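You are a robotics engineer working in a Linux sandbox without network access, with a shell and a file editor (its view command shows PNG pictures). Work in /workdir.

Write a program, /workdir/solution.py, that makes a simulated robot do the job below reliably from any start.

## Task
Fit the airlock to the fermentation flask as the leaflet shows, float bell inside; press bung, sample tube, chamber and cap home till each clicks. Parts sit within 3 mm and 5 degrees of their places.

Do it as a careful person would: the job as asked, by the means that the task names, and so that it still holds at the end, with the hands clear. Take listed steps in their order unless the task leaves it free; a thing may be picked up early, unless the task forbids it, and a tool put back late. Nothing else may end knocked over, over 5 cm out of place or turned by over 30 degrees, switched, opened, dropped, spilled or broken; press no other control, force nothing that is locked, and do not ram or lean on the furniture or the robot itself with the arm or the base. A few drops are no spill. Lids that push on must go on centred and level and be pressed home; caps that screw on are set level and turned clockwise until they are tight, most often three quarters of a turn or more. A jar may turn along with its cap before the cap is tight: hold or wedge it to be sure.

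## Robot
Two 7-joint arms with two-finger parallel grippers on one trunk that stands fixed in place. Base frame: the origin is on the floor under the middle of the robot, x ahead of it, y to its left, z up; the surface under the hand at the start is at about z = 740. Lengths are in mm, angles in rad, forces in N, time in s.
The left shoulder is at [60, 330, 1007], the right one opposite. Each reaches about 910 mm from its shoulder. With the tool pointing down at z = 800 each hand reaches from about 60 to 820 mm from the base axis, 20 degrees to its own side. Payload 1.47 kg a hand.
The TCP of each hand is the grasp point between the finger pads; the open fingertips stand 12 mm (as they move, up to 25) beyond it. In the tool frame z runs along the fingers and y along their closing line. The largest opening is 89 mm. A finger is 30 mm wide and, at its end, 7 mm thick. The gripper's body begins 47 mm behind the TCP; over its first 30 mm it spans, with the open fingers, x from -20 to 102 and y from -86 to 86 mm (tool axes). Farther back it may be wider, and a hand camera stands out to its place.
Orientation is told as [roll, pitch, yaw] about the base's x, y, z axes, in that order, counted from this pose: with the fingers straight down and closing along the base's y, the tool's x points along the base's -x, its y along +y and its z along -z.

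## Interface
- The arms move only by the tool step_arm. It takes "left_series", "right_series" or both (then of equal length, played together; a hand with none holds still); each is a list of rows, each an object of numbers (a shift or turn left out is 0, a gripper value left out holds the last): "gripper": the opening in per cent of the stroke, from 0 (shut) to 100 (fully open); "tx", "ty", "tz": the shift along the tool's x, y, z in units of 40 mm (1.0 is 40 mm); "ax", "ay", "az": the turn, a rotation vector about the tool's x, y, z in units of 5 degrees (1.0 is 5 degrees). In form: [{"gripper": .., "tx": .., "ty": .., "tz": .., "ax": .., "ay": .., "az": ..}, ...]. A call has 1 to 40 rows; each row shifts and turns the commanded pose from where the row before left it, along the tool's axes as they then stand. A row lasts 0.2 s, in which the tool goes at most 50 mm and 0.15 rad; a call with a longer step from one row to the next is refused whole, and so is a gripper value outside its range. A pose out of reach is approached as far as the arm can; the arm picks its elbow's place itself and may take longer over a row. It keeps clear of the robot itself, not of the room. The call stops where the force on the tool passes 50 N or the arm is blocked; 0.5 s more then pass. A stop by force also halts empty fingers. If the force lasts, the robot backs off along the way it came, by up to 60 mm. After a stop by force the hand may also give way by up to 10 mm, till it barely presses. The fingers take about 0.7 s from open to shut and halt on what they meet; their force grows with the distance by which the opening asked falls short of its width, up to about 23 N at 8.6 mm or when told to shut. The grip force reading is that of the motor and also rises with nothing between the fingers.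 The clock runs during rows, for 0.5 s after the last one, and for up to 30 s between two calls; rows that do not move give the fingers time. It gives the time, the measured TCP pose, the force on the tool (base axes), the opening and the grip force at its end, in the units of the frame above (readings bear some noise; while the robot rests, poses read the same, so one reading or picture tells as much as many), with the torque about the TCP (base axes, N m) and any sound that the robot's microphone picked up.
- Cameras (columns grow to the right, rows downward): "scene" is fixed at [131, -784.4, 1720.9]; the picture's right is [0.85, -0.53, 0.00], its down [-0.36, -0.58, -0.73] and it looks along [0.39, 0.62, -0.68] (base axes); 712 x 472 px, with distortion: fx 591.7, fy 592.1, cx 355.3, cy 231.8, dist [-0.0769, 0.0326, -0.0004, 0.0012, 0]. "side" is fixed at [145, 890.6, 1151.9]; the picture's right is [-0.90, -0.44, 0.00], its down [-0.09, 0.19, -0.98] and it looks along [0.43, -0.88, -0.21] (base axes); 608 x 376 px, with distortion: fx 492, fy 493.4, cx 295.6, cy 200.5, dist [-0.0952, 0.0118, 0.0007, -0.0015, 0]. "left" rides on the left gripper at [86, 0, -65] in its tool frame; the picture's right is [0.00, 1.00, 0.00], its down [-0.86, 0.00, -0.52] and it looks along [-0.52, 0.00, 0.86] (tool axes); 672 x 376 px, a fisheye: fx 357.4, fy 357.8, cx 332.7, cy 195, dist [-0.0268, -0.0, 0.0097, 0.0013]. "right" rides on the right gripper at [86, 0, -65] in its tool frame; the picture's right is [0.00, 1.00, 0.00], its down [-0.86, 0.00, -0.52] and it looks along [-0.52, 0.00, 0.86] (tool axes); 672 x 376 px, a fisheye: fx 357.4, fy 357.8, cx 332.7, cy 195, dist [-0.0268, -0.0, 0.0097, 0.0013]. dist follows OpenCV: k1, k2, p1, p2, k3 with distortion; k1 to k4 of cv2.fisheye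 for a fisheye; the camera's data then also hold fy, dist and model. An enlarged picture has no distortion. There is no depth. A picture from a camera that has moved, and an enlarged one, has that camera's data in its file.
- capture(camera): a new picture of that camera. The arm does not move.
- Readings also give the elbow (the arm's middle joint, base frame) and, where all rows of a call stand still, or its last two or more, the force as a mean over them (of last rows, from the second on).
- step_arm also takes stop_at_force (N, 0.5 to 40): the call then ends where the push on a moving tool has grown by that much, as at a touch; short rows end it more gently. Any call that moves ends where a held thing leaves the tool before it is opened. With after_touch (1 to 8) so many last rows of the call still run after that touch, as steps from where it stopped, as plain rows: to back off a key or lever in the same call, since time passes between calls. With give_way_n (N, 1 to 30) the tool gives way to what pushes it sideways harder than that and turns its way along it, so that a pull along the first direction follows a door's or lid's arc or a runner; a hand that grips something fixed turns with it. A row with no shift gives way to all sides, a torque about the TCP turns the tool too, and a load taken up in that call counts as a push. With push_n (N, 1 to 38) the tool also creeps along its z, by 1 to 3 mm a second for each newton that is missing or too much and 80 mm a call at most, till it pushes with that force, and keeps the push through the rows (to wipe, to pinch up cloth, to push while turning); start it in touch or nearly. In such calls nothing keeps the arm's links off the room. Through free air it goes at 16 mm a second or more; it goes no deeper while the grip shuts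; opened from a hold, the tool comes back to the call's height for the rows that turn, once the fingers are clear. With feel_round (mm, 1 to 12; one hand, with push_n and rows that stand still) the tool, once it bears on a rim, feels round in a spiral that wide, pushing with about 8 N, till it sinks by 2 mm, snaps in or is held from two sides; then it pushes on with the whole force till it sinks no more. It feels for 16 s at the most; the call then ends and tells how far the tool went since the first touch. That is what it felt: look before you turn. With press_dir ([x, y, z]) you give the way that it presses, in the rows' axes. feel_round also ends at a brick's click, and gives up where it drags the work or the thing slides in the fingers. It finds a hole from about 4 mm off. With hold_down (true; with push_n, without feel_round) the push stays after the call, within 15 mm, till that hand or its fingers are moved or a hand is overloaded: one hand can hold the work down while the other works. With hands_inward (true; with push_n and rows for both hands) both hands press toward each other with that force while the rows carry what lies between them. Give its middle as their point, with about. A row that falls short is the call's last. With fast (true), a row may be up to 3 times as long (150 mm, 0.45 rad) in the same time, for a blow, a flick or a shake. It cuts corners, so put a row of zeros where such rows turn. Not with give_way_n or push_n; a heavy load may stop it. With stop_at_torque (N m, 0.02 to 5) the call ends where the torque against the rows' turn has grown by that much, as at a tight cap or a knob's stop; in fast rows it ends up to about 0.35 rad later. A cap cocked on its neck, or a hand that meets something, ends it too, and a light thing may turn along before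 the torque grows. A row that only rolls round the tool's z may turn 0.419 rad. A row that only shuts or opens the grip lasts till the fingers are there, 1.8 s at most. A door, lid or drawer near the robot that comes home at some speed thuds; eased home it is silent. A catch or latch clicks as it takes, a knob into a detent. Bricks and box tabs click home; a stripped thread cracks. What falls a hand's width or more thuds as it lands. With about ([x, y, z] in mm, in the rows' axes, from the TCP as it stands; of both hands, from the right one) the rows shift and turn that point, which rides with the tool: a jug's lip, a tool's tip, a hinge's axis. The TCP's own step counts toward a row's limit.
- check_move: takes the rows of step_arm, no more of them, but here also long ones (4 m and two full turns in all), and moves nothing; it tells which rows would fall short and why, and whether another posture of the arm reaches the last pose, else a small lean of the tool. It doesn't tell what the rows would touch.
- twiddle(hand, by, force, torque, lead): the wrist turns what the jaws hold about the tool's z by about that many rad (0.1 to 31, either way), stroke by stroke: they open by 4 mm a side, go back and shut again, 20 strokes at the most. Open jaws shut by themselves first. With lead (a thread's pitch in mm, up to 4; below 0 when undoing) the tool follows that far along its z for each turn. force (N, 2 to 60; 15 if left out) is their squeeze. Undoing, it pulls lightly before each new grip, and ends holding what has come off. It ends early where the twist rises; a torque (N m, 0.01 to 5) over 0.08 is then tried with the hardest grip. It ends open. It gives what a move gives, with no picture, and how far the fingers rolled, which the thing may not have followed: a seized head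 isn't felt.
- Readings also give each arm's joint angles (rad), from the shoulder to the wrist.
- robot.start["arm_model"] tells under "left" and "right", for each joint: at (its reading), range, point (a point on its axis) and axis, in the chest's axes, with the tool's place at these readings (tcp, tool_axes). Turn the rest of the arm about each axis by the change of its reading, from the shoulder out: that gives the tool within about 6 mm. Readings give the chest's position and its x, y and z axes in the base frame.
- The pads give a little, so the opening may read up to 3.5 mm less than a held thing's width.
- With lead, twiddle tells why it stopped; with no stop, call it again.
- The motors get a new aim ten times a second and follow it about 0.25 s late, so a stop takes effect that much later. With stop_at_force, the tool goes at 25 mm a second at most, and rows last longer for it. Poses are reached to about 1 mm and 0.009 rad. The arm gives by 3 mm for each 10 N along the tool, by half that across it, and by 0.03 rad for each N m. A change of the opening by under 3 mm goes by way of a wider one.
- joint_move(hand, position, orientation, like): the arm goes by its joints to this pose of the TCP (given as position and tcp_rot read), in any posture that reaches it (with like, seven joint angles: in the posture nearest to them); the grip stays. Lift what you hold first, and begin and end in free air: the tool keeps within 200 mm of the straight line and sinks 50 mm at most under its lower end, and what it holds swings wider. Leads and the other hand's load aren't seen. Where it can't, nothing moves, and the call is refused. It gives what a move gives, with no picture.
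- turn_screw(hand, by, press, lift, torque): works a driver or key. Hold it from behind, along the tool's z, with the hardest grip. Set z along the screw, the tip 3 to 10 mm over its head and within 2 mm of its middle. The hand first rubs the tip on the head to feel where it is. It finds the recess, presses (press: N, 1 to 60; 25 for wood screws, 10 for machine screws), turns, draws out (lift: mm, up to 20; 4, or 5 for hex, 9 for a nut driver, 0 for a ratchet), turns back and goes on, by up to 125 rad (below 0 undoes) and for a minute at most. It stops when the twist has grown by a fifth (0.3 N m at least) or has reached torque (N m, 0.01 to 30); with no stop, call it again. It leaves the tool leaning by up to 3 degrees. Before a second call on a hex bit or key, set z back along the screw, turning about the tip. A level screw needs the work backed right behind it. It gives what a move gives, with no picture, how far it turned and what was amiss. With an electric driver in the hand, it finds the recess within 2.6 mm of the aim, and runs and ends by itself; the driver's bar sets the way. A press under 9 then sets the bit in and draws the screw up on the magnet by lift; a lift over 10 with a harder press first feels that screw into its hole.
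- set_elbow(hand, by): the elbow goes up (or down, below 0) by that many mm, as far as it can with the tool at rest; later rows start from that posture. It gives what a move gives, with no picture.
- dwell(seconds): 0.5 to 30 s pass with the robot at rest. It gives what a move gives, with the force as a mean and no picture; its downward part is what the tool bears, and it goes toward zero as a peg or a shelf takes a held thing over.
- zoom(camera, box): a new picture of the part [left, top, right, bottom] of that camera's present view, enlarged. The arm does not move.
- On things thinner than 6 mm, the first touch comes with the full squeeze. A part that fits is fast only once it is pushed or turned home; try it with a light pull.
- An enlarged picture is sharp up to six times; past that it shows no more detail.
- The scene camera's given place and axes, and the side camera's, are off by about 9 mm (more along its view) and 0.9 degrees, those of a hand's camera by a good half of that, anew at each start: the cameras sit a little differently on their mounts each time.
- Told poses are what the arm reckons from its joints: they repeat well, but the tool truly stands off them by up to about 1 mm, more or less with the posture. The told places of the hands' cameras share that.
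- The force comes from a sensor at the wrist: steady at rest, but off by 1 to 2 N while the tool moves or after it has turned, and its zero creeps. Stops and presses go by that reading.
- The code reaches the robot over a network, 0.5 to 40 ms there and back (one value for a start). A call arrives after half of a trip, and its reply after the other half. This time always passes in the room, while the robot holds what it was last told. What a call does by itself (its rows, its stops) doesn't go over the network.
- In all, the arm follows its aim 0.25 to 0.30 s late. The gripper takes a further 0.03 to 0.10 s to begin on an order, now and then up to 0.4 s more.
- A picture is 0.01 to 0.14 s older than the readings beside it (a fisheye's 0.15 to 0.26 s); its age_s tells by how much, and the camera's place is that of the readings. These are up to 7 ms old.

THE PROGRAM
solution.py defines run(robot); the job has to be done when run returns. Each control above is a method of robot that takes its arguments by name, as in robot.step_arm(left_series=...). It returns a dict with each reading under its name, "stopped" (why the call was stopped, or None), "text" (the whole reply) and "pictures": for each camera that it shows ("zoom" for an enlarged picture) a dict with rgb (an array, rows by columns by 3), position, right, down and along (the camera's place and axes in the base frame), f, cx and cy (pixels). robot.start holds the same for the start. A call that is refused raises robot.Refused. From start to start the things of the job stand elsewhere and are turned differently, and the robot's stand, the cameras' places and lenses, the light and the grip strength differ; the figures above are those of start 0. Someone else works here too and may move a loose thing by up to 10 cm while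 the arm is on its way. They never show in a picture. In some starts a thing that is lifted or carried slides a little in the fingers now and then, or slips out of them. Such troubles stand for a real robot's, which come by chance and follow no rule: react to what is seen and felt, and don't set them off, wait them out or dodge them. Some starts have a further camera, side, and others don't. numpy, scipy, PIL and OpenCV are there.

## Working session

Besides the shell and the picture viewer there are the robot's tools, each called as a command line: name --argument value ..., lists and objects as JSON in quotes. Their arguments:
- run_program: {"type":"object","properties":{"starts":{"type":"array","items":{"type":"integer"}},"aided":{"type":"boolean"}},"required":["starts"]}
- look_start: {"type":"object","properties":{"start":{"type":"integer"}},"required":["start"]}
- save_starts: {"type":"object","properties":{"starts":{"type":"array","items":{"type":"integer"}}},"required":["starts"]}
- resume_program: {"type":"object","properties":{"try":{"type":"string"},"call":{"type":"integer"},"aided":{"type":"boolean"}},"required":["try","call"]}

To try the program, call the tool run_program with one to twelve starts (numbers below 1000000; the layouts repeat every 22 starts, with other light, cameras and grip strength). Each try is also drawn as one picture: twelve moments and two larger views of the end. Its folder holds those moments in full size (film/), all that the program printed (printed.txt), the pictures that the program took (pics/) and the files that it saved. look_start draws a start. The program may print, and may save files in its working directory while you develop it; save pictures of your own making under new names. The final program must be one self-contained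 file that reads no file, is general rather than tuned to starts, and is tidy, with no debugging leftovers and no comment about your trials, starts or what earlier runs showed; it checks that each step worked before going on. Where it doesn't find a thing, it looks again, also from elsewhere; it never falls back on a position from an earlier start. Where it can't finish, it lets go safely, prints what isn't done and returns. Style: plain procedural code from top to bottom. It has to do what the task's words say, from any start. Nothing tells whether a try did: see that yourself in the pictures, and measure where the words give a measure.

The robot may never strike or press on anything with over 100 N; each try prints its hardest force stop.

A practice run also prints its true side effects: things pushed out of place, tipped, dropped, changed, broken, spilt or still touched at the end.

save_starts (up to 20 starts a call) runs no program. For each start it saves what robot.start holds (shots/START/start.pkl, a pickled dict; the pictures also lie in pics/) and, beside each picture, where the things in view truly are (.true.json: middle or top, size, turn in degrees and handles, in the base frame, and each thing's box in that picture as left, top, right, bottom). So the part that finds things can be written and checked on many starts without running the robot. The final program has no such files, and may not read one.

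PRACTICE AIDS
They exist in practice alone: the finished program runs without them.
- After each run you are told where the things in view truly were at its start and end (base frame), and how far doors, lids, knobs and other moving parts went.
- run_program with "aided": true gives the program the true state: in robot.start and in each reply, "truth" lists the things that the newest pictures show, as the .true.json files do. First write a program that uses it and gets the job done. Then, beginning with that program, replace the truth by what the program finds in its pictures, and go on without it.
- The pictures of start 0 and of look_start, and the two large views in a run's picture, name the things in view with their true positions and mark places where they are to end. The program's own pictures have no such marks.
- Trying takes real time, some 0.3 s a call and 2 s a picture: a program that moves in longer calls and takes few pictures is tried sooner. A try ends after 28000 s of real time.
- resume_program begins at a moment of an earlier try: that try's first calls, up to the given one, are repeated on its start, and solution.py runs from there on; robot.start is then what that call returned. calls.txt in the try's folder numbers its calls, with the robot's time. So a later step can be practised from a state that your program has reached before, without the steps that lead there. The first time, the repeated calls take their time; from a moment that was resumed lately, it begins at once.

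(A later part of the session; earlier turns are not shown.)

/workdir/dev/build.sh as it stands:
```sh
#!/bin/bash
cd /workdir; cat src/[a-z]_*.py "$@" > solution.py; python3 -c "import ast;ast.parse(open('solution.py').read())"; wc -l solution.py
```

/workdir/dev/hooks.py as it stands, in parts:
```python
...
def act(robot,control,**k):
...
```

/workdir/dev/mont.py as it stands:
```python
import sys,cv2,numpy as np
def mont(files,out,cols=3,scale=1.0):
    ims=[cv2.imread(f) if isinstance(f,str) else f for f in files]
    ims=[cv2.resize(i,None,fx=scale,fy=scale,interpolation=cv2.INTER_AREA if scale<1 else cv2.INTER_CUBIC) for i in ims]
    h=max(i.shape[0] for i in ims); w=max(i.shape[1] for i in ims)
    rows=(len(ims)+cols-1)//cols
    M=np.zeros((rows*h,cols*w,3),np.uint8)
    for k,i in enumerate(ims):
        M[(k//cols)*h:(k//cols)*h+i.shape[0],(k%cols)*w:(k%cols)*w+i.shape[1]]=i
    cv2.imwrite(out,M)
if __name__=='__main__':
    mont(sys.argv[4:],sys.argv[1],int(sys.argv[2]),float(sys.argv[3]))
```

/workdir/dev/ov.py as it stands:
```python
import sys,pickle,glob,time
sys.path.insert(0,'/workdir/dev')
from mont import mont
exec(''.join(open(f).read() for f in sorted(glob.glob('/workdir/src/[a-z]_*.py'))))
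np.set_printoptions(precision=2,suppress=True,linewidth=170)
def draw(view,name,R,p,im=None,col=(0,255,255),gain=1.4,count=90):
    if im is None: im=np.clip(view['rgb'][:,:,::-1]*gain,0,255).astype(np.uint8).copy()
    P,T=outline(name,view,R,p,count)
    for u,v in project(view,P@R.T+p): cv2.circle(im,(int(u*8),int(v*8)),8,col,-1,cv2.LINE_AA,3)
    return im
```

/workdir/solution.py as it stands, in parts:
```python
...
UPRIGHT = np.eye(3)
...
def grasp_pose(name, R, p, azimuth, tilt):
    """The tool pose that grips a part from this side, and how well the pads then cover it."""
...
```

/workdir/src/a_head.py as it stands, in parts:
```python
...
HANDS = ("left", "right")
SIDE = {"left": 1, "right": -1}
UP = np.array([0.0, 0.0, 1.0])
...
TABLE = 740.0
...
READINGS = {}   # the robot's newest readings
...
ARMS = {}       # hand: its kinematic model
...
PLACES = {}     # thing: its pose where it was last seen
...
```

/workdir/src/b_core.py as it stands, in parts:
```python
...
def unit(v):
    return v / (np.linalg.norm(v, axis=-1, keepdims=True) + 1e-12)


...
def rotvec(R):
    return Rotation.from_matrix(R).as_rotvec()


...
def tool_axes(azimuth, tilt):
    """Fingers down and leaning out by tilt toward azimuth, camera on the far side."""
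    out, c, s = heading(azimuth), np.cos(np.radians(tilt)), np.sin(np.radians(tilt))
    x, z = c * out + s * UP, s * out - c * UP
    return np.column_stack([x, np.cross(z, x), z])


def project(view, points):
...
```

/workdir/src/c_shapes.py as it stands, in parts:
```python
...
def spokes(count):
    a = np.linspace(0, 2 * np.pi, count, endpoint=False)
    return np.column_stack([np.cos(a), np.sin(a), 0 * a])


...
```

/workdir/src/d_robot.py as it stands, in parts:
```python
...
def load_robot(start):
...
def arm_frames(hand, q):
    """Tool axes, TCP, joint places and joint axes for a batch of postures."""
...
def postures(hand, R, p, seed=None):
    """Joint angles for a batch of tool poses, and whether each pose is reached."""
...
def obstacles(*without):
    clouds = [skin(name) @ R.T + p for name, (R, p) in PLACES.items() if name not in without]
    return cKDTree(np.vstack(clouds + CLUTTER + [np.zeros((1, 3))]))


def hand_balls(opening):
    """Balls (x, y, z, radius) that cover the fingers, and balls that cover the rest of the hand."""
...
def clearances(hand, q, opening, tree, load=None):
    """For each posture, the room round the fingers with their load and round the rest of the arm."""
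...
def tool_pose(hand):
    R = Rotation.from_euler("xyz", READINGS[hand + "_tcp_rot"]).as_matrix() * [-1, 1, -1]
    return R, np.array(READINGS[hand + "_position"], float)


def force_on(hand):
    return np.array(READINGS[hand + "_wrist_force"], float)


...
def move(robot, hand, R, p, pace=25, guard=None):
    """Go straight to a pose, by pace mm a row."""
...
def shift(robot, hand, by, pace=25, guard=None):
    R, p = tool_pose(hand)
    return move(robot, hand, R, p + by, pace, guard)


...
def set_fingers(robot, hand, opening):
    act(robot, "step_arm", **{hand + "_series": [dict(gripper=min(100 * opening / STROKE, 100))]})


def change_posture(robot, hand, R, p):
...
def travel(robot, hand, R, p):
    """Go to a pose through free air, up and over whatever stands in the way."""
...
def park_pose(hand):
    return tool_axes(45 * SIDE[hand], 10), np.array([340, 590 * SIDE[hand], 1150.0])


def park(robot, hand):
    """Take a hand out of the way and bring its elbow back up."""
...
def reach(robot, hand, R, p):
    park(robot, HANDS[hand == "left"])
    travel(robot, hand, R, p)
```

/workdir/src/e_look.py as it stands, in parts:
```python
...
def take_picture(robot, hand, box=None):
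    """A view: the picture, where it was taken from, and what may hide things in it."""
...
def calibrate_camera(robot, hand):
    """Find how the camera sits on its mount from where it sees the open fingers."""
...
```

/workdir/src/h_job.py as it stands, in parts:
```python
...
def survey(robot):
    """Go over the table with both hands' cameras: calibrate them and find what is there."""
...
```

```bash
cd /workdir && python3 dev/mont.py /tmp/a.png 3 0.8 runs/015_start6/f039_bell.jpg runs/015_start6/f040_bell.jpg runs/015_start6/f044_bell.jpg runs/015_start6/f046_bell.jpg runs/015_start3/f012_bung.jpg runs/014_start2/f012_bung.jpg; ls runs/015_start3 runs/015_start13 | head -70; tail -12 runs/015_start3/log.txt; tail -12 runs/015_start13/log.txt
```

```text
runs/015_start13:
calls.txt
f001.pkl
f001_flask.jpg
f002.pkl
f002_stand.jpg
f003.pkl
f003_bung.jpg
f004.pkl
f004_tube.jpg
f005.pkl
f005_bell.jpg
f006.pkl
f006_cap.jpg
f007.pkl
f007_chamber.jpg
f008.pkl
f008_bung.jpg
f009.pkl
f009_bung.jpg
f010.pkl
f010_bung.jpg
f011.pkl
f011_bung.jpg
f012.pkl
f012_bung.jpg
film
film.png
log.txt
pics
printed.txt
solution.py
state026.pkl
state042.pkl
state047.pkl

runs/015_start3:
calls.txt
f001.pkl
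f001_flask.jpg
f002.pkl
f002_stand.jpg
f003.pkl
f003_bung.jpg
f004.pkl
f004_chamber.jpg
f005.pkl
f005_chamber.jpg
f006.pkl
f006_tube.jpg
f007.pkl
f007_bell.jpg
f008.pkl
f008_cap.jpg
f009.pkl
f009_bung.jpg
f010.pkl
f010_bung.jpg
f011.pkl
f011_bung.jpg
f012.pkl
f012_bung.jpg
f013.pkl
f013_bung.jpg
f014.pkl
f014_bung.jpg
film
film.png
log.txt
pics
[54|41]    STOP stopped in row 8 (left hand): the held thing left the tool; the commanded pose is now the measured one [0.6 0.6 0.7] [ 5.  -0.2  1.8]
[54|41] TROUBLE in line_up stopped in row 8 (left hand): the held thing left the tool; the commanded pose is now the measured one
[59|45]    fit13 bung 0.40 n295 [460.7 335.  766. ] d[11.   5.5  0. ] tilt 90.1 err [1.9 5.3 2. ] tilt 68 cpu 3.5
[59|46]    fit14 bung 0.55 n297 [726.1 838.1 766. ] d[ 9.7 -2.3 -0. ] tilt 90.1 err [287.3 487.9   2. ] tilt 68 cpu 1.5
[59|46] find_lost [] ->  cpu 5.2
[59|46] TROUBLE in plan_grasp no hand can take the bung to the flask
[59|46] TROUBLE in grip no hand can take the bung to the flask
[66|47] find_lost [] ->  cpu 0.0
[66|47] TROUBLE in plan_grasp no hand can take the bung to the flask
[66|47] TROUBLE in grip no hand can take the bung to the flask
[66|47] TROUBLE in assemble the bung would not go in
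[66|47] END [] cpu 12
[55|41]    STOP stopped in row 11 (left hand): the held thing left the tool; the commanded pose is now the measured one [-0.2  0.1 -0.3] [0.5 0.9 1.3]
[55|41] TROUBLE in lift stopped in row 11 (left hand): the held thing left the tool; the commanded pose is now the measured one
[63|45]    fit11 bung 0.31 n229 [708.6 337.1 740. ] d[ 11.9   1.  -26. ] tilt 180.0 err [-3.4 -1.9 -8. ] tilt 68 cpu 3.9
[63|46]    fit12 bung 0.72 n292 [722.5 688.1 766. ] d[30.2 -4.6 -0. ] tilt 89.9 err [ -5.5 349.6   1.9] tilt 68 cpu 2.7
[63|46] find_lost [] ->  cpu 6.9
[63|46] TROUBLE in plan_grasp no hand can take the bung to the flask
[63|46] TROUBLE in grip no hand can take the bung to the flask
[72|47] find_lost [] ->  cpu 0.0
[72|47] TROUBLE in plan_grasp no hand can take the bung to the flask
[72|47] TROUBLE in grip no hand can take the bung to the flask
[72|47] TROUBLE in assemble the bung would not go in
[72|47] END [] cpu 13
```

View /tmp/a.png

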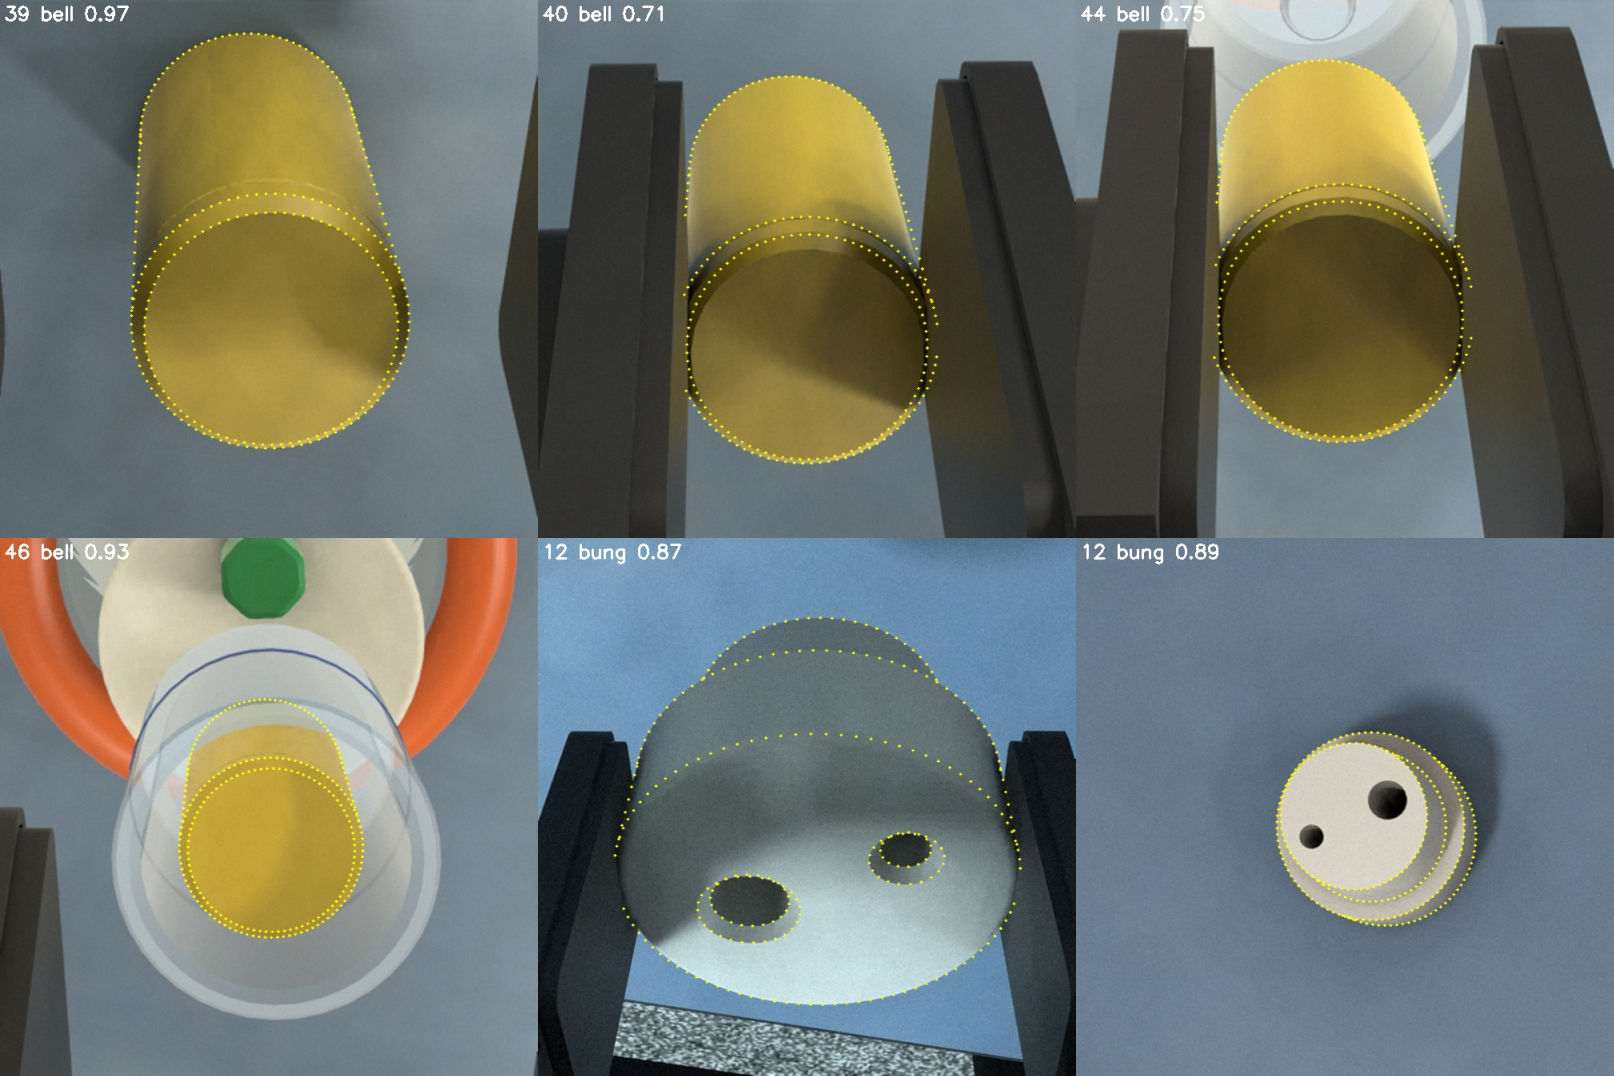

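```bash
cd /workdir && cat > dev/e4.py <<'E'

def run(robot):
    load_robot(robot.start)
    for hand in HANDS: change_posture(robot, hand, *park_pose(hand))
    survey(robot)
    hand='left'
    spot=np.array([520,120,TABLE])
    print(PLACES['flask'][1])
    if PLACES['flask'][1][0]>600:
        hand,name='left','cap'
        tool=tool_axes(15,20); p=PLACES['cap'][1]+[-60,-30,0]
        reach(robot,hand,tool,p+80*UP); set_fingers(robot,hand,60)
        for dz in (50,30,20,12,12,12,12,12,20,12):
            goal=p+dz*UP; move(robot,hand,tool,goal,5,guard=6 if dz!=12 else None)
            print(dz,tool_pose(hand)[1]-goal,1e3*rotvec(tool_pose(hand)[0]@tool.T),force_on(hand),np.round(READINGS[hand+'_joint angles'],3).tolist())
        print(ARMS[hand]['range'].tolist())
        return
    spot=np.array([480,160,TABLE])
    set_fingers(robot,hand,42)
    for az,t in ((0,0),(0,-35),(0,-45),(0,-55),(-60,55),(-60,62),(-60,70),(-60,80),(-60,90)):
        try:
            R=tool_axes(az,t); p=spot+100*UP
            travel(robot,hand,R,p)
            hit=shift(robot,hand,-105*UP,4,guard=3)
            b=np.vstack(hand_balls(42)); low=(b[:,:3]@tool_pose(hand)[0].T+tool_pose(hand)[1])[:,2]-b[:,3]-TABLE
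            print(t,hit,'h',tool_pose(hand)[1][2]-TABLE,'F',force_on(hand),'T',np.round(READINGS[hand+'_torque'],2).tolist(),'model low',low.min(),b[low.argmin()])
            shift(robot,hand,60*UP)
        except Trouble as e: print(t,e)
E
dev/build.sh dev/hooks.py dev/e4.py
```

```text
1293 solution.py
```

run_program --starts '[3,2]' --aided true

```text
start 3: the program ran to its end; ended at 53 s after 40 calls; force stops 0; side effects: none; picture: runs/016_start3/film.png
truly, at the start (base frame, mm): fermentation flask middle [633.0, 258.0, 822.0], turned -100.0 degrees; float bell middle [793.0, 273.0, 757.0], turned 158.0 degrees; silicone bung middle [464.0, 312.0, 756.0], turned 131.0 degrees; sample tube middle [626.0, -52.0, 825.0], turned -85.0 degrees; airlock chamber middle [631.0, -122.0, 909.0], turned -85.0 degrees; airlock cap middle [792.0, 127.0, 746.0], turned -62.0 degrees; gas sachet middle [625.0, 580.0, 792.0], turned -90.0 degrees; sachet stand middle [625.0, 580.0, 755.0], turned -90.0 degrees; tube stand middle [629.0, -87.0, 807.0], turned -85.0 degrees; culture dish middle [615.0, 710.0, 747.0], turned -75.0 degrees
truly, at the end (base frame, mm): fermentation flask middle [633.0, 258.0, 822.0], turned -100.0 degrees; float bell middle [793.0, 273.0, 757.0], turned 158.0 degrees; silicone bung middle [464.0, 312.0, 756.0], turned 131.0 degrees; sample tube middle [626.0, -52.0, 825.0], turned -85.0 degrees; airlock chamber middle [631.0, -122.0, 909.0], turned -85.0 degrees; airlock cap middle [792.0, 127.0, 746.0], turned -62.0 degrees; tube stand middle [629.0, -87.0, 807.0], turned -85.0 degrees; airlock leaflet middle [988.0, 253.0, 873.0], turned -93.0 degrees
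[633.2 255.6 904.9]
50 [-0.4  0.2  0.1] [-1.8 -0.4 -3.9] [0.  0.2 0.1] [0.246, 0.845, 0.185, 1.379, -0.532, 0.7, 0.981]
30 [ 0.4 -0.  -0. ] [7.2 2.  4.5] [ 0.4 -0.2 -0.3] [0.264, 0.887, 0.164, 1.36, -0.543, 0.686, 1.004]
20 [-0.  -0.7 -0. ] [-3.1 -2.9  5.4] [-0.3  0.2  0.1] [0.241, 0.904, 0.192, 1.367, -0.579, 0.663, 1.03]
12 [-0.3  0.6  0.5] [ 0.3  6.3 -2.5] [0.1 0.2 0.8] [0.239, 0.918, 0.192, 1.36, -0.579, 0.66, 1.018]
12 [-0.5  0.3  0.4] [-1.3 -2.4 -3.9] [ 0.4 -0.1  2.4] [0.241, 0.915, 0.187, 1.37, -0.585, 0.646, 1.026]
12 [ 0.2 -0.4  0.6] [-1.8 -0.4  5.1] [-1.1  0.8  2.6] [0.244, 0.92, 0.185, 1.36, -0.581, 0.654, 1.031]
12 [ 0.4 -0.6  0.6] [-0.4 -2.1 -2.5] [-0.8  0.3  3.7] [0.243, 0.92, 0.187, 1.361, -0.583, 0.653, 1.025]
12 [ 0.3 -0.5  0.6] [-0.4 -2.1 -3.5] [ 0.6 -1.   3.3] [0.243, 0.918, 0.187, 1.363, -0.583, 0.649, 1.025]
20 [-0.9  1.2 -2.6] [1.4 5.6 3.8] [ 0.3 -0.1  0. ] [0.241, 0.908, 0.19, 1.363, -0.574, 0.67, 1.023]
12 [ 1.  -0.   0.8] [ 6.3 -5.5 -3.5] [0.3 0.  0.2] [0.248, 0.918, 0.18, 1.363, -0.588, 0.649, 1.028]
[[-3.05433, 3.05433], [-2.02458, 2.05949], [-3.05433, 3.05433], [-0.05236, 3.15905], [-3.05433, 3.05433], [-1.65806, 3.10669], [-3.05433, 3.05433]]

start 2: the program ran to its end; ended at 102 s after 52 calls; force stops 0; side effects: none; picture: runs/016_start2/film.png
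truly, at the start (base frame, mm): fermentation flask middle [417.0, -159.0, 822.0], turned 13.0 degrees; float bell middle [637.0, 217.0, 757.0], turned 180.0 degrees; silicone bung middle [700.0, -38.0, 756.0], turned 82.0 degrees; sample tube middle [582.0, -200.0, 825.0], turned -52.0 degrees; airlock chamber middle [625.0, -255.0, 909.0], turned -52.0 degrees; airlock cap middle [730.0, -128.0, 746.0], turned 139.0 degrees; tube stand middle [603.0, -227.0, 807.0], turned -52.0 degrees
truly, at the end (base frame, mm): fermentation flask middle [417.0, -159.0, 822.0], turned 13.0 degrees; float bell middle [637.0, 217.0, 757.0], turned 180.0 degrees; silicone bung middle [700.0, -38.0, 756.0], turned 82.0 degrees; sample tube middle [582.0, -200.0, 825.0], turned -52.0 degrees; airlock chamber middle [625.0, -255.0, 909.0], turned -52.0 degrees; airlock cap middle [730.0, -128.0, 746.0], turned 139.0 degrees; gas sachet middle [575.0, 380.0, 792.0], turned -90.0 degrees; sachet stand middle [575.0, 380.0, 755.0], turned -90.0 degrees; jar cover middle [720.0, 425.0, 758.0], turned -90.0 degrees; tube stand middle [603.0, -227.0, 807.0], turned -52.0 degrees; culture dish middle [565.0, 510.0, 747.0], turned -75.0 degrees
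[ 415.8 -160.3  905. ]
0 True h 23.899999999999977 F [-0.1 -0.1  0.8] T [0.04, 0.02, 0.01] model low -0.24453851474640942 [-12.   24.5  20.6   3.5]
-35 True h 28.399999999999977 F [-0.4  0.2  0.9] T [-0.01, -0.03, 0.0] model low 1.12596211256664 [12.  24.5 20.6  3.5]
-45 True h 27.600000000000023 F [-0.1  0.2  0.8] T [-0.02, 0.04, 0.01] model low -9.665282028862748 [ 94.   0. -78.  26.]
-55 True h 41.200000000000045 F [0.1 0.1 0.1] T [-0.01, 0.01, 0.01] model low -17.069537975730213 [ 94.   0. -78.  26.]
55 True h 26.100000000000023 F [-0.1  0.7  1.2] T [0.0, 0.01, -0.03] model low 0.9153077488452936 [-12.  -24.5  20.6   3.5]
62 True h 24.600000000000023 F [ 0.1 -0.3  0.9] T [-0.01, -0.01, -0.03] model low 0.7849217976048521 [-12.   24.5  20.6   3.5]
70 True h 23.700000000000045 F [0.  0.3 0.2] T [0.0, 0.01, -0.02] model low -12.616903623656526 [-46.   0. -96.  26.]
80 True h 39.60000000000002 F [-0.2  0.1  0.4] T [0.03, 0.0, 0.03] model low -14.491742661638227 [-46.   0. -96.  26.]
90 a pose is out of reach
```

```bash
cd /workdir && cat > dev/e5.py <<'E'

def run(robot):
    READINGS.update(robot.start)
    hand='left'
    R,p=tool_pose(hand); print(p,READINGS[hand+'_opening'],READINGS[hand+'_joint angles'],force_on(hand))
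    tool,goal,_=grasp_pose('cap',UPRIGHT,np.array([791.4,126.7,753.5]),15,20)
    print(goal)
    for k in range(6):
        move(robot,hand,tool,goal)
        print(tool_pose(hand)[1]-goal,1e3*rotvec(tool_pose(hand)[0]@tool.T),force_on(hand),np.round(READINGS[hand+'_joint angles'],3).tolist())
    print(READINGS['text'])
E
dev/build.sh dev/e5.py; sed -i 's/^def run(robot):\n    READINGS.update/&/' solution.py
```

```text
1211 solution.py
```

resume_program --try "014_start3" --call 140 --aided true

```text
start 3: the program crashed; ended at 193 s after 6 calls; force stops 0; side effects: lock chamber is still touched; picture: runs/017_start3/film.png
truly, at the start (base frame, mm): fermentation flask middle [633.0, 258.0, 822.0], turned -100.0 degrees; float bell middle [793.0, 273.0, 757.0], turned 158.0 degrees; silicone bung middle [464.0, 312.0, 756.0], turned 131.0 degrees; sample tube middle [626.0, -52.0, 825.0], turned -85.0 degrees; airlock chamber middle [631.0, -122.0, 909.0], turned -85.0 degrees; airlock cap middle [792.0, 127.0, 746.0], turned -62.0 degrees; gas sachet middle [625.0, 580.0, 792.0], turned -90.0 degrees; sachet stand middle [625.0, 580.0, 755.0], turned -90.0 degrees; tube stand middle [629.0, -87.0, 807.0], turned -85.0 degrees; culture dish middle [615.0, 710.0, 747.0], turned -75.0 degrees
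truly, at the end (base frame, mm): fermentation flask middle [633.0, 258.0, 823.0], turned -100.0 degrees; float bell middle [630.0, 267.0, 978.0], turned -154.0 degrees; silicone bung middle [633.0, 258.0, 905.0], turned 105.0 degrees; sample tube middle [636.0, 246.0, 871.0], turned -40.0 degrees; airlock chamber middle [631.0, 268.0, 955.0], turned -41.0 degrees; airlock cap middle [792.0, 127.0, 746.0], turned -62.0 degrees; airlock leaflet middle [988.0, 253.0, 873.0], turned -93.0 degrees; tube stand middle [629.0, -87.0, 807.0], turned -85.0 degrees
[795.6 126.  774.5] 59.7 [0.098, 1.136, 0.407, 0.993, -0.737, 0.836, 0.929] [-0.2 -0.1 -0.4]
[793.82957645 127.35100305 770.32736177]
[1.47042355 0.14899695 3.67263823] [-1.3072884  -2.35829289  5.1074047 ] [ 0.3  0.2 -0.3] [0.103, 1.145, 0.407, 0.976, -0.73, 0.855, 0.923]
[ 1.07042355 -0.75100305  3.87263823] [-4.04111725 -3.07739178 -4.92137126] [ 0.1  0.1 -0.4] [0.098, 1.138, 0.408, 0.986, -0.73, 0.845, 0.918]
[1.97042355 0.04899695 3.67263823] [ 0.90132844 -6.93908248  3.44797356] [-0.3  0.2 -0.3] [0.103, 1.143, 0.401, 0.979, -0.731, 0.846, 0.927]
[0.77042355 0.44899695 2.87263823] [ 0.51723193 -9.11438842  3.10080836] [ 0.   0.1 -0.1] [0.099, 1.136, 0.4, 0.995, -0.735, 0.838, 0.934]
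[ 1.77042355 -0.95100305  4.37263823] [-5.33974726 -5.49278391 -5.61379556] [-0.1  0.  -0.3] [0.098, 1.143, 0.408, 0.981, -0.728, 0.845, 0.913]
Traceback (most recent call last):
  File "solution.py", line 1209, in run
    move(robot,hand,tool,goal)
    ~~~~^^^^^^^^^^^^^^^^^^^^^^
  File "solution.py", line 545, in move
    return follow(robot, hand, poses, guard)
  File "solution.py", line 535, in follow
    raise Trouble(stopped)
<run_path>.Trouble: stopped in row 2 (left hand): the arm was blocked (forearm on something outside); the commanded pose is now the measured one
```

```bash
cd /workdir && cat > /tmp/t.py <<'E'
exec(open('/workdir/dev/ov.py').read())
load_robot(pickle.load(open('/workdir/shots/3/start.pkl','rb')))
for hand,q,top,tool,p in (('left',[0.098,1.136,0.407,0.993,-0.737,0.836,0.929],[631,268,1007],tool_axes(15,20),[793.8,127.3,770.3]),('left',[0.42,1.04,0.2,1.03,-0.3,0.93,1.0],[592,127,1007],tool_axes(15,10),[688.6,-20.3,768.5])):
  q=np.array([q]); PLACES['chamber']=UPRIGHT,np.array(top,float); tree=obstacles()
  qp=postures(hand,tool[None],np.array([p]))[0]
  for qq in (q,qp):
    R,t,J,A=arm_frames(hand,qq); print(qq,t,clearances(hand,qq,60,tree)); print(J[0]); 
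    for a,b in ((3,4),(4,5),(3,5)):
        k=np.linspace(0,1,30)[:,None]; P=J[0,a]*(1-k)+J[0,b]*k; d=tree.query(P)[0]; print(a,b,d.min(),k[d.argmin()])
print(np.array(ARMS['left']['point'])); print(ARMS['left']['axis'])
R,t,J,A=arm_frames('left',np.zeros((1,7))); print(J[0]-J[0,0],A[0],t-J[0,0],R)
R,t,J,A=arm_frames('right',np.zeros((1,7))); print(J[0]-J[0,0],A[0],t-J[0,0],R)
E
python3 /tmp/t.py; ls runs/017_start3/film
```

```text
[[ 0.1   1.14  0.41  0.99 -0.74  0.84  0.93]] [[795.65 126.4  774.51]] (array([10.01]), array([17.58]))
[[  60.    330.   1007.  ]
 [  60.    330.   1007.  ]
 [ 324.41  304.   1130.45]
 [ 342.61  281.37 1086.71]
 [ 654.74  153.43  989.18]
 [ 654.74  153.43  989.18]
 [ 744.64  113.79  914.79]]
3 4 79.65523815215631 [0.79]
4 5 99.50575062978032 [0.]
3 5 79.65523815215631 [0.79]
[[ 0.32  1.1  -0.02  1.02 -0.25  0.75  0.74]] [[793.8 127.3 770.3]] (array([6.09]), array([37.25]))
[[  60.    330.   1007.  ]
 [  60.    330.   1007.  ]
 [ 307.18  247.46 1140.87]
 [ 330.32  241.03 1094.18]
 [ 647.99  140.95  982.97]
 [ 647.99  140.95  982.97]
 [ 744.4   113.98  911.09]]
3 4 98.62885752910864 [0.83]
4 5 110.74233322353194 [0.]
3 5 98.62885752910864 [0.83]
[[ 0.42  1.04  0.2   1.03 -0.3   0.93  1.  ]] [[698.48 -28.52 788.45]] (array([22.95]), array([12.41]))
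[[  60.    330.   1007.  ]
 [  60.    330.   1007.  ]
 [ 290.68  226.98 1155.35]
 [ 310.24  206.87 1110.97]
 [ 595.79   24.17 1019.44]
 [ 595.79   24.17 1019.44]
 [ 671.73  -25.11  935.81]]
3 4 72.3953154508318 [0.86]
4 5 86.30322665496521 [0.83]
3 5 72.39531545083176 [0.86]
[[ 0.55  1.04 -0.01  1.06 -0.15  0.93  0.89]] [[688.6 -20.3 768.5]] (array([5.51]), array([23.96]))
[[  60.    330.   1007.  ]
 [  60.    330.   1007.  ]
 [ 276.2   198.39 1154.53]
 [ 299.07  185.1  1109.17]
 [ 586.3    13.15 1003.21]
 [ 586.3    13.15 1003.21]
 [ 663.57  -27.09  916.04]]
3 4 84.08034692136044 [0.86]
4 5 96.55508157063149 [0.55]
3 5 84.08034692136042 [0.86]
[[  60.   330.  1007. ]
 [  60.   330.  1007. ]
 [  69.8  216.  1276.7]
 [ 114.1  242.5 1286.3]
 [ 410.2  422.3 1343.7]
 [ 410.2  422.3 1343.7]
 [ 472.   466.8 1246.8]]
[[ 0.    0.   -1.  ]
 [-1.   -0.09  0.  ]
 [-0.03  0.39 -0.92]
 [-0.54  0.77  0.35]
 [-0.81 -0.58  0.04]
 [-0.58  0.81  0.  ]
 [-0.   -0.    1.  ]]
[[   0.      0.      0.  ]
 [   0.      0.      0.  ]
 [  -0.05   -0.01  292.97]
 [  52.46    0.04  292.98]
 [ -25.07    0.08  635.45]
 [ -25.07    0.08  635.45]
 [-101.1     0.11  732.45]] [[ 0.  0. -1.]
 [-0.  1.  0.]
 [ 0. -0. -1.]
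 [ 0.  1. -0.]
 [ 0. -0. -1.]
 [-0.  1. -0.]
 [ 0. -0. -1.]] [[-101.04    0.2   882.25]] [[[-1.  0. -0.]
  [-0. -1.  0.]
  [-0.  0.  1.]]]
[[   0.      0.      0.  ]
 [   0.      0.      0.  ]
 [  -0.05   -0.01  293.03]
 [  52.45   -0.02  292.98]
 [ -25.1    -0.01  635.58]
 [ -25.1    -0.01  635.58]
 [-101.04   -0.03  732.65]] [[ 0.  0.  1.]
 [ 0.  1.  0.]
 [ 0.  0.  1.]
 [-0.  1. -0.]
 [ 0.  0.  1.]
 [-0.  1. -0.]
 [ 0.  0.  1.]] [[-101.04   -0.05  882.45]] [[[-1.  0.  0.]
  [-0. -1.  0.]
  [ 0.  0.  1.]]]
00_0s.png
01_13s.png
02_33s.png
03_47s.png
04_59s.png
05_80s.png
06_93s.png
07_118s.png
08_133s.png
09_151s.png
10_183s.png
11_193s.png
```

View /workdir/runs/017_start3/film.png

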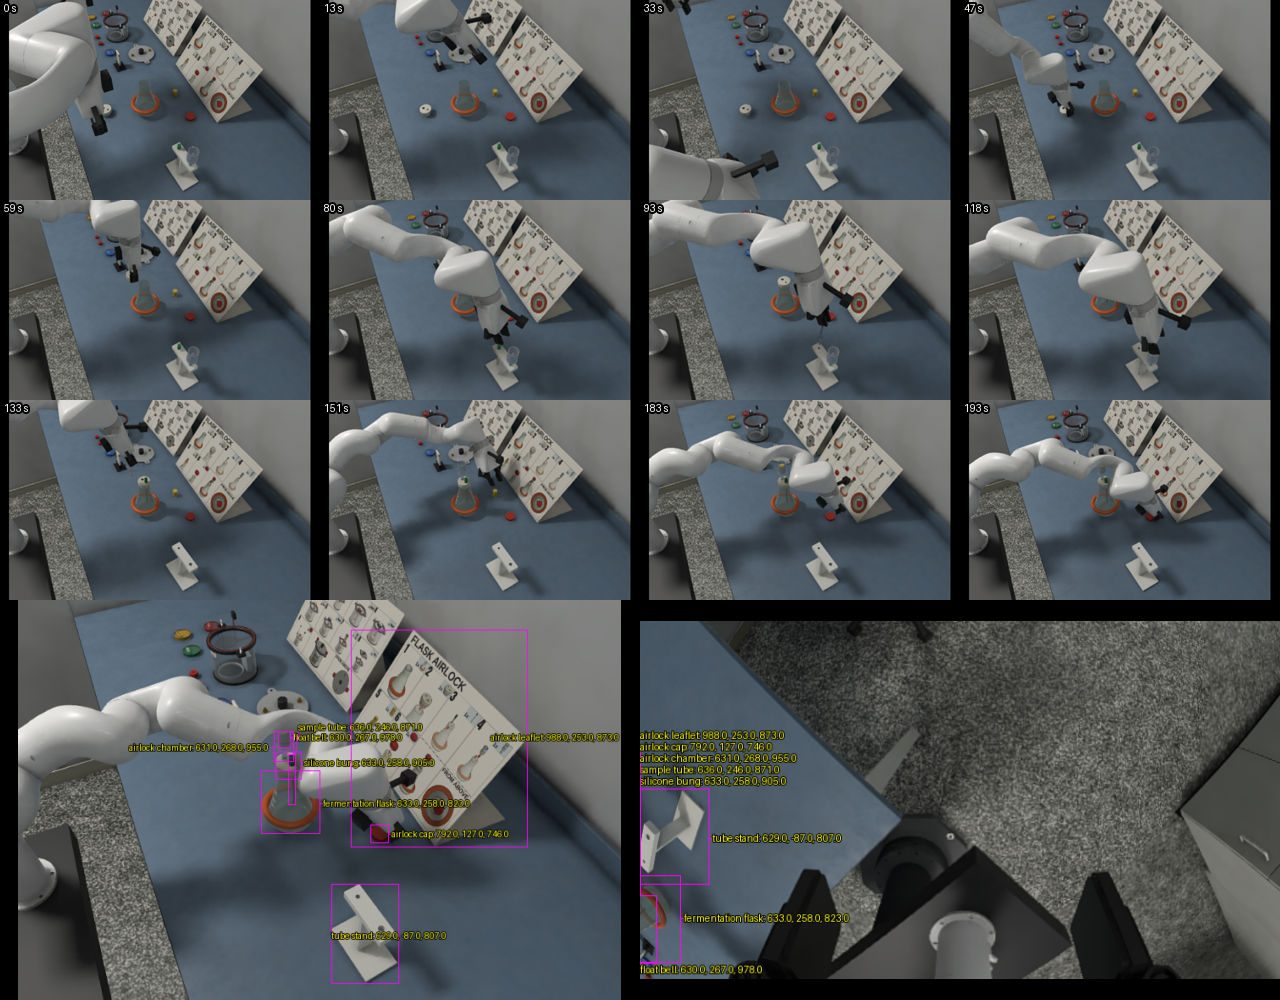

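```bash
cd /workdir && cat > dev/e6.py <<'E'

def run(robot):
    load_robot(robot.start)
    for hand in HANDS: change_posture(robot, hand, *park_pose(hand))
    for hand in HANDS: calibrate_camera(robot,hand)
    out=[]
    for hand in HANDS:
        s=SIDE[hand]; other=HANDS[hand=='left']
        travel(robot,hand,tool_axes(0,15),np.array([740,100*s,1030.]))
        print(READINGS[hand+'_joint angles'],READINGS['time_s'],READINGS[hand+'_elbow'],tool_pose(hand)[1])
        for by in (100,100):
            r=act(robot,'set_elbow',hand=hand,by=by)
            print(READINGS[hand+'_joint angles'],READINGS['time_s'],READINGS[hand+'_elbow'],tool_pose(hand)[1],r['stopped'],r['text'].split('\n')[0][:200])
        change_posture(robot,other,tool_axes(65*s,120),np.array([520,-250*s,1120.]))
        out.append((hand,READINGS[hand+'_joint angles'],take_picture(robot,other)))
        q=np.array(READINGS[hand+'_joint angles'])
        for d in (1.57,-1.57):
            q2=q.copy(); q2[4]=d; q2[6]=0
            R,p=[x[0] for x in arm_frames(hand,q2[None])[:2]]
            if (p[1]-100*s)*s<-50: continue
            act(robot,'joint_move',hand=hand,position=p.tolist(),orientation=Rotation.from_matrix(R*[-1,1,-1]).as_euler('xyz').tolist(),like=q2.tolist())
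            out.append((hand,READINGS[hand+'_joint angles'],take_picture(robot,other)))
        change_posture(robot,other,*park_pose(other)); change_posture(robot,hand,*park_pose(hand))
    pickle.dump((ARMS,out),open('arm.pkl','wb'))
E
dev/build.sh dev/hooks.py dev/e6.py
```

```text
1289 solution.py
```

run_program --starts '[2]' --aided true

```text
start 2: the program crashed; ended at 16 s after 11 calls; force stops 0; side effects: none; picture: runs/018_start2/film.png
truly, at the start (base frame, mm): fermentation flask middle [417.0, -159.0, 822.0], turned 13.0 degrees; float bell middle [637.0, 217.0, 757.0], turned 180.0 degrees; silicone bung middle [700.0, -38.0, 756.0], turned 82.0 degrees; sample tube middle [582.0, -200.0, 825.0], turned -52.0 degrees; airlock chamber middle [625.0, -255.0, 909.0], turned -52.0 degrees; airlock cap middle [730.0, -128.0, 746.0], turned 139.0 degrees; tube stand middle [603.0, -227.0, 807.0], turned -52.0 degrees
truly, at the end (base frame, mm): fermentation flask middle [417.0, -159.0, 822.0], turned 13.0 degrees; float bell middle [637.0, 217.0, 757.0], turned 180.0 degrees; silicone bung middle [700.0, -38.0, 756.0], turned 82.0 degrees; sample tube middle [582.0, -200.0, 825.0], turned -52.0 degrees; airlock chamber middle [625.0, -255.0, 909.0], turned -52.0 degrees; airlock cap middle [730.0, -128.0, 746.0], turned 139.0 degrees; airlock leaflet middle [933.0, 25.0, 873.0], turned -90.0 degrees; gas sachet middle [575.0, 380.0, 792.0], turned -90.0 degrees; tube stand middle [603.0, -227.0, 807.0], turned -52.0 degrees; sachet stand middle [575.0, 380.0, 755.0], turned -90.0 degrees; jar cover middle [720.0, 425.0, 758.0], turned -90.0 degrees
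[0.162, 0.799, 0.429, 0.817, -0.426, 1.346, 0.482] 14.0 [297.1, 269.0, 1177.1] [ 739.9  100.2 1029.5]
[0.311, 0.766, 0.094, 0.829, -0.166, 1.311, 0.393] 15.2 [287.9, 251.8, 1181.9] [ 739.9  100.3 1030.2] None time_s: 15.2
[0.311, 0.766, 0.094, 0.831, -0.168, 1.311, 0.393] 16.0 [287.9, 251.8, 1181.9] [ 739.9  100.3 1030.2] None time_s: 16.0
Traceback (most recent call last):
  File "solution.py", line 1279, in run
    change_posture(robot,other,tool_axes(65*s,120),np.array([520,-250*s,1120.]))
    ~~~~~~~~~~~~~~^^^^^^^^^^^^^^^^^^^^^^^^^^^^^^^^^^^^^^^^^^^^^^^^^^^^^^^^^^^^^^
  File "solution.py", line 573, in change_posture
    stopped = act(robot, "joint_move", hand=hand, position=p.tolist(),
              ~~~^^^^^^^^^^^^^^^^^^^^^^^^^^^^^^^^^^^^^^^^^^^^^^^^^^^^^
  File "solution.py", line 1212, in act
    r=_act(robot,control,**k)
  File "solution.py", line 492, in act
    reply = getattr(robot, control)(**arguments)
Refused: it found no way there; nothing moved
```

```bash
cd /workdir && python3 - <<'E'
s=open('dev/e6.py').read()
s=s.replace("change_posture(robot,other,tool_axes(65*s,120),np.array([520,-250*s,1120.]))","travel(robot,other,tool_axes(60*s,85),np.array([480,-200*s,1230.]))").replace("for by in (100,100)","for by in (100,)")
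s=s.replace("            act(robot,'joint_move',hand=hand,position=p.tolist(),orientation=Rotation.from_matrix(R*[-1,1,-1]).as_euler('xyz').tolist(),like=q2.tolist())\n","            try: act(robot,'joint_move',hand=hand,position=p.tolist(),orientation=Rotation.from_matrix(R*[-1,1,-1]).as_euler('xyz').tolist(),like=q2.tolist())\n            except robot.Refused: continue\n")
s=s.replace("        q=np.array(READINGS[hand+'_joint angles'])\n","        q=np.array(READINGS[hand+'_joint angles']); pic=act(robot,'capture',camera='scene')['pictures']['scene']; out.append((hand,q,pic))\n")
s=s.replace("change_posture(robot,other,*park_pose(other)); change_posture(robot,hand,*park_pose(hand))","park(robot,other); change_posture(robot,hand,*park_pose(hand))\n        pickle.dump((ARMS,out),open('arm.pkl','wb'))")
open('dev/e6.py','w').write(s)
E
dev/build.sh dev/hooks.py dev/e6.py
```

```text
1291 solution.py
```

run_program --starts '[2]' --aided true

```text
start 2: the program ran to its end; ended at 54 s after 26 calls; force stops 0; side effects: none; picture: runs/019_start2/film.png
truly, at the start (base frame, mm): fermentation flask middle [417.0, -159.0, 822.0], turned 13.0 degrees; float bell middle [637.0, 217.0, 757.0], turned 180.0 degrees; silicone bung middle [700.0, -38.0, 756.0], turned 82.0 degrees; sample tube middle [582.0, -200.0, 825.0], turned -52.0 degrees; airlock chamber middle [625.0, -255.0, 909.0], turned -52.0 degrees; airlock cap middle [730.0, -128.0, 746.0], turned 139.0 degrees; tube stand middle [603.0, -227.0, 807.0], turned -52.0 degrees
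truly, at the end (base frame, mm): fermentation flask middle [417.0, -159.0, 822.0], turned 13.0 degrees; float bell middle [637.0, 217.0, 757.0], turned 180.0 degrees; silicone bung middle [700.0, -38.0, 756.0], turned 82.0 degrees; sample tube middle [582.0, -200.0, 825.0], turned -52.0 degrees; airlock chamber middle [625.0, -255.0, 909.0], turned -52.0 degrees; airlock cap middle [730.0, -128.0, 746.0], turned 139.0 degrees; clamp nut middle [540.0, 615.0, 748.0], turned 0.0 degrees
[0.15, 0.782, 0.438, 0.853, -0.433, 1.319, 0.489] 13.9 [294.1, 272.0, 1181.1] [ 740.3  100.3 1030.1]
[0.159, 0.78, 0.419, 0.852, -0.419, 1.318, 0.483] 15.3 [293.9, 271.0, 1181.0] [ 740.3  100.2 1030. ] None time_s: 15.3
[0.157, 0.798, 0.435, 0.822, -0.428, 1.342, 0.485] 37.2 [296.1, -269.8, 1178.0] [ 740.6 -100.1 1030.5]
[0.335, 0.761, 0.042, 0.84, -0.122, 1.3, 0.379] 38.4 [286.1, -249.0, 1183.0] [ 740.   -99.4 1030.5] None time_s: 38.4
```

```bash
cd /workdir && cat > /tmp/t.py <<'E'
exec(open('/workdir/dev/ov.py').read())
A,out=pickle.load(open('/workdir/runs/019_start2/arm.pkl','rb')); ARMS.update(A)
def balls(hand,q):
    R,p,J,X=[v[0] for v in arm_frames(hand,np.array([q]))]
    along=unit(J[5]-J[3]); f=X[4]*np.sign(X[4]@along); side=X[5]
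    B=[(J[3],55),(J[5]-290*f,50),(J[5]-230*f,48),(J[5]-170*f-10*side,50),(J[5]-115*f-35*side,45),(J[5]-60*f-55*side,42),(J[5]-55*side,45),(J[5]+20*side,52)]
    top=p-R[:,2]*247
    B+=[((J[5]+top)/2+20*side,55),(top+15*side,52)]
    b=np.vstack(hand_balls(89)); B+=[(R@x[:3]+p,x[3]) for x in b if x[3]>15]
    return B
ims=[]
for hand,q,v in out:
    if 'eye' not in v:
        v=dict(rgb=v['rgb'],eye=np.array(v['position']),axes=np.array([v['right'],v['down'],v['along']]).T,focal=np.array([v['f'],v['f']]),centre=np.array([v['cx'],v['cy']]),dist=None)
    im=cv2.resize(np.clip(v['rgb'][:,:,::-1]*1.3,0,255).astype(np.uint8),(0,0),fx=1.3,fy=1.3)
    for c,r in balls(hand,q):
        d=unit(c-v['eye']); a=unit(np.cross(d,UP)); b=np.cross(d,a); s=spokes(40)
        uv=project(v,c+r*(s[:,:1]*a+s[:,1:2]*b))*1.3
        cv2.polylines(im,[np.int32(uv)],True,(0,255,255),1,cv2.LINE_AA)
    cv2.putText(im,hand+str(np.round(q,1)),(5,20),0,.5,(0,0,255),1)
    ims.append(cv2.resize(im,(874,489)) if im.shape[1]!=874 else im)
print(len(ims))
while len(ims)%2: ims.append(ims[0]*0)
cv2.imwrite('/tmp/a.png',np.vstack([np.hstack(ims[i:i+2]) for i in range(0,len(ims),2)]))
E
python3 /tmp/t.py
```

```text
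6
```

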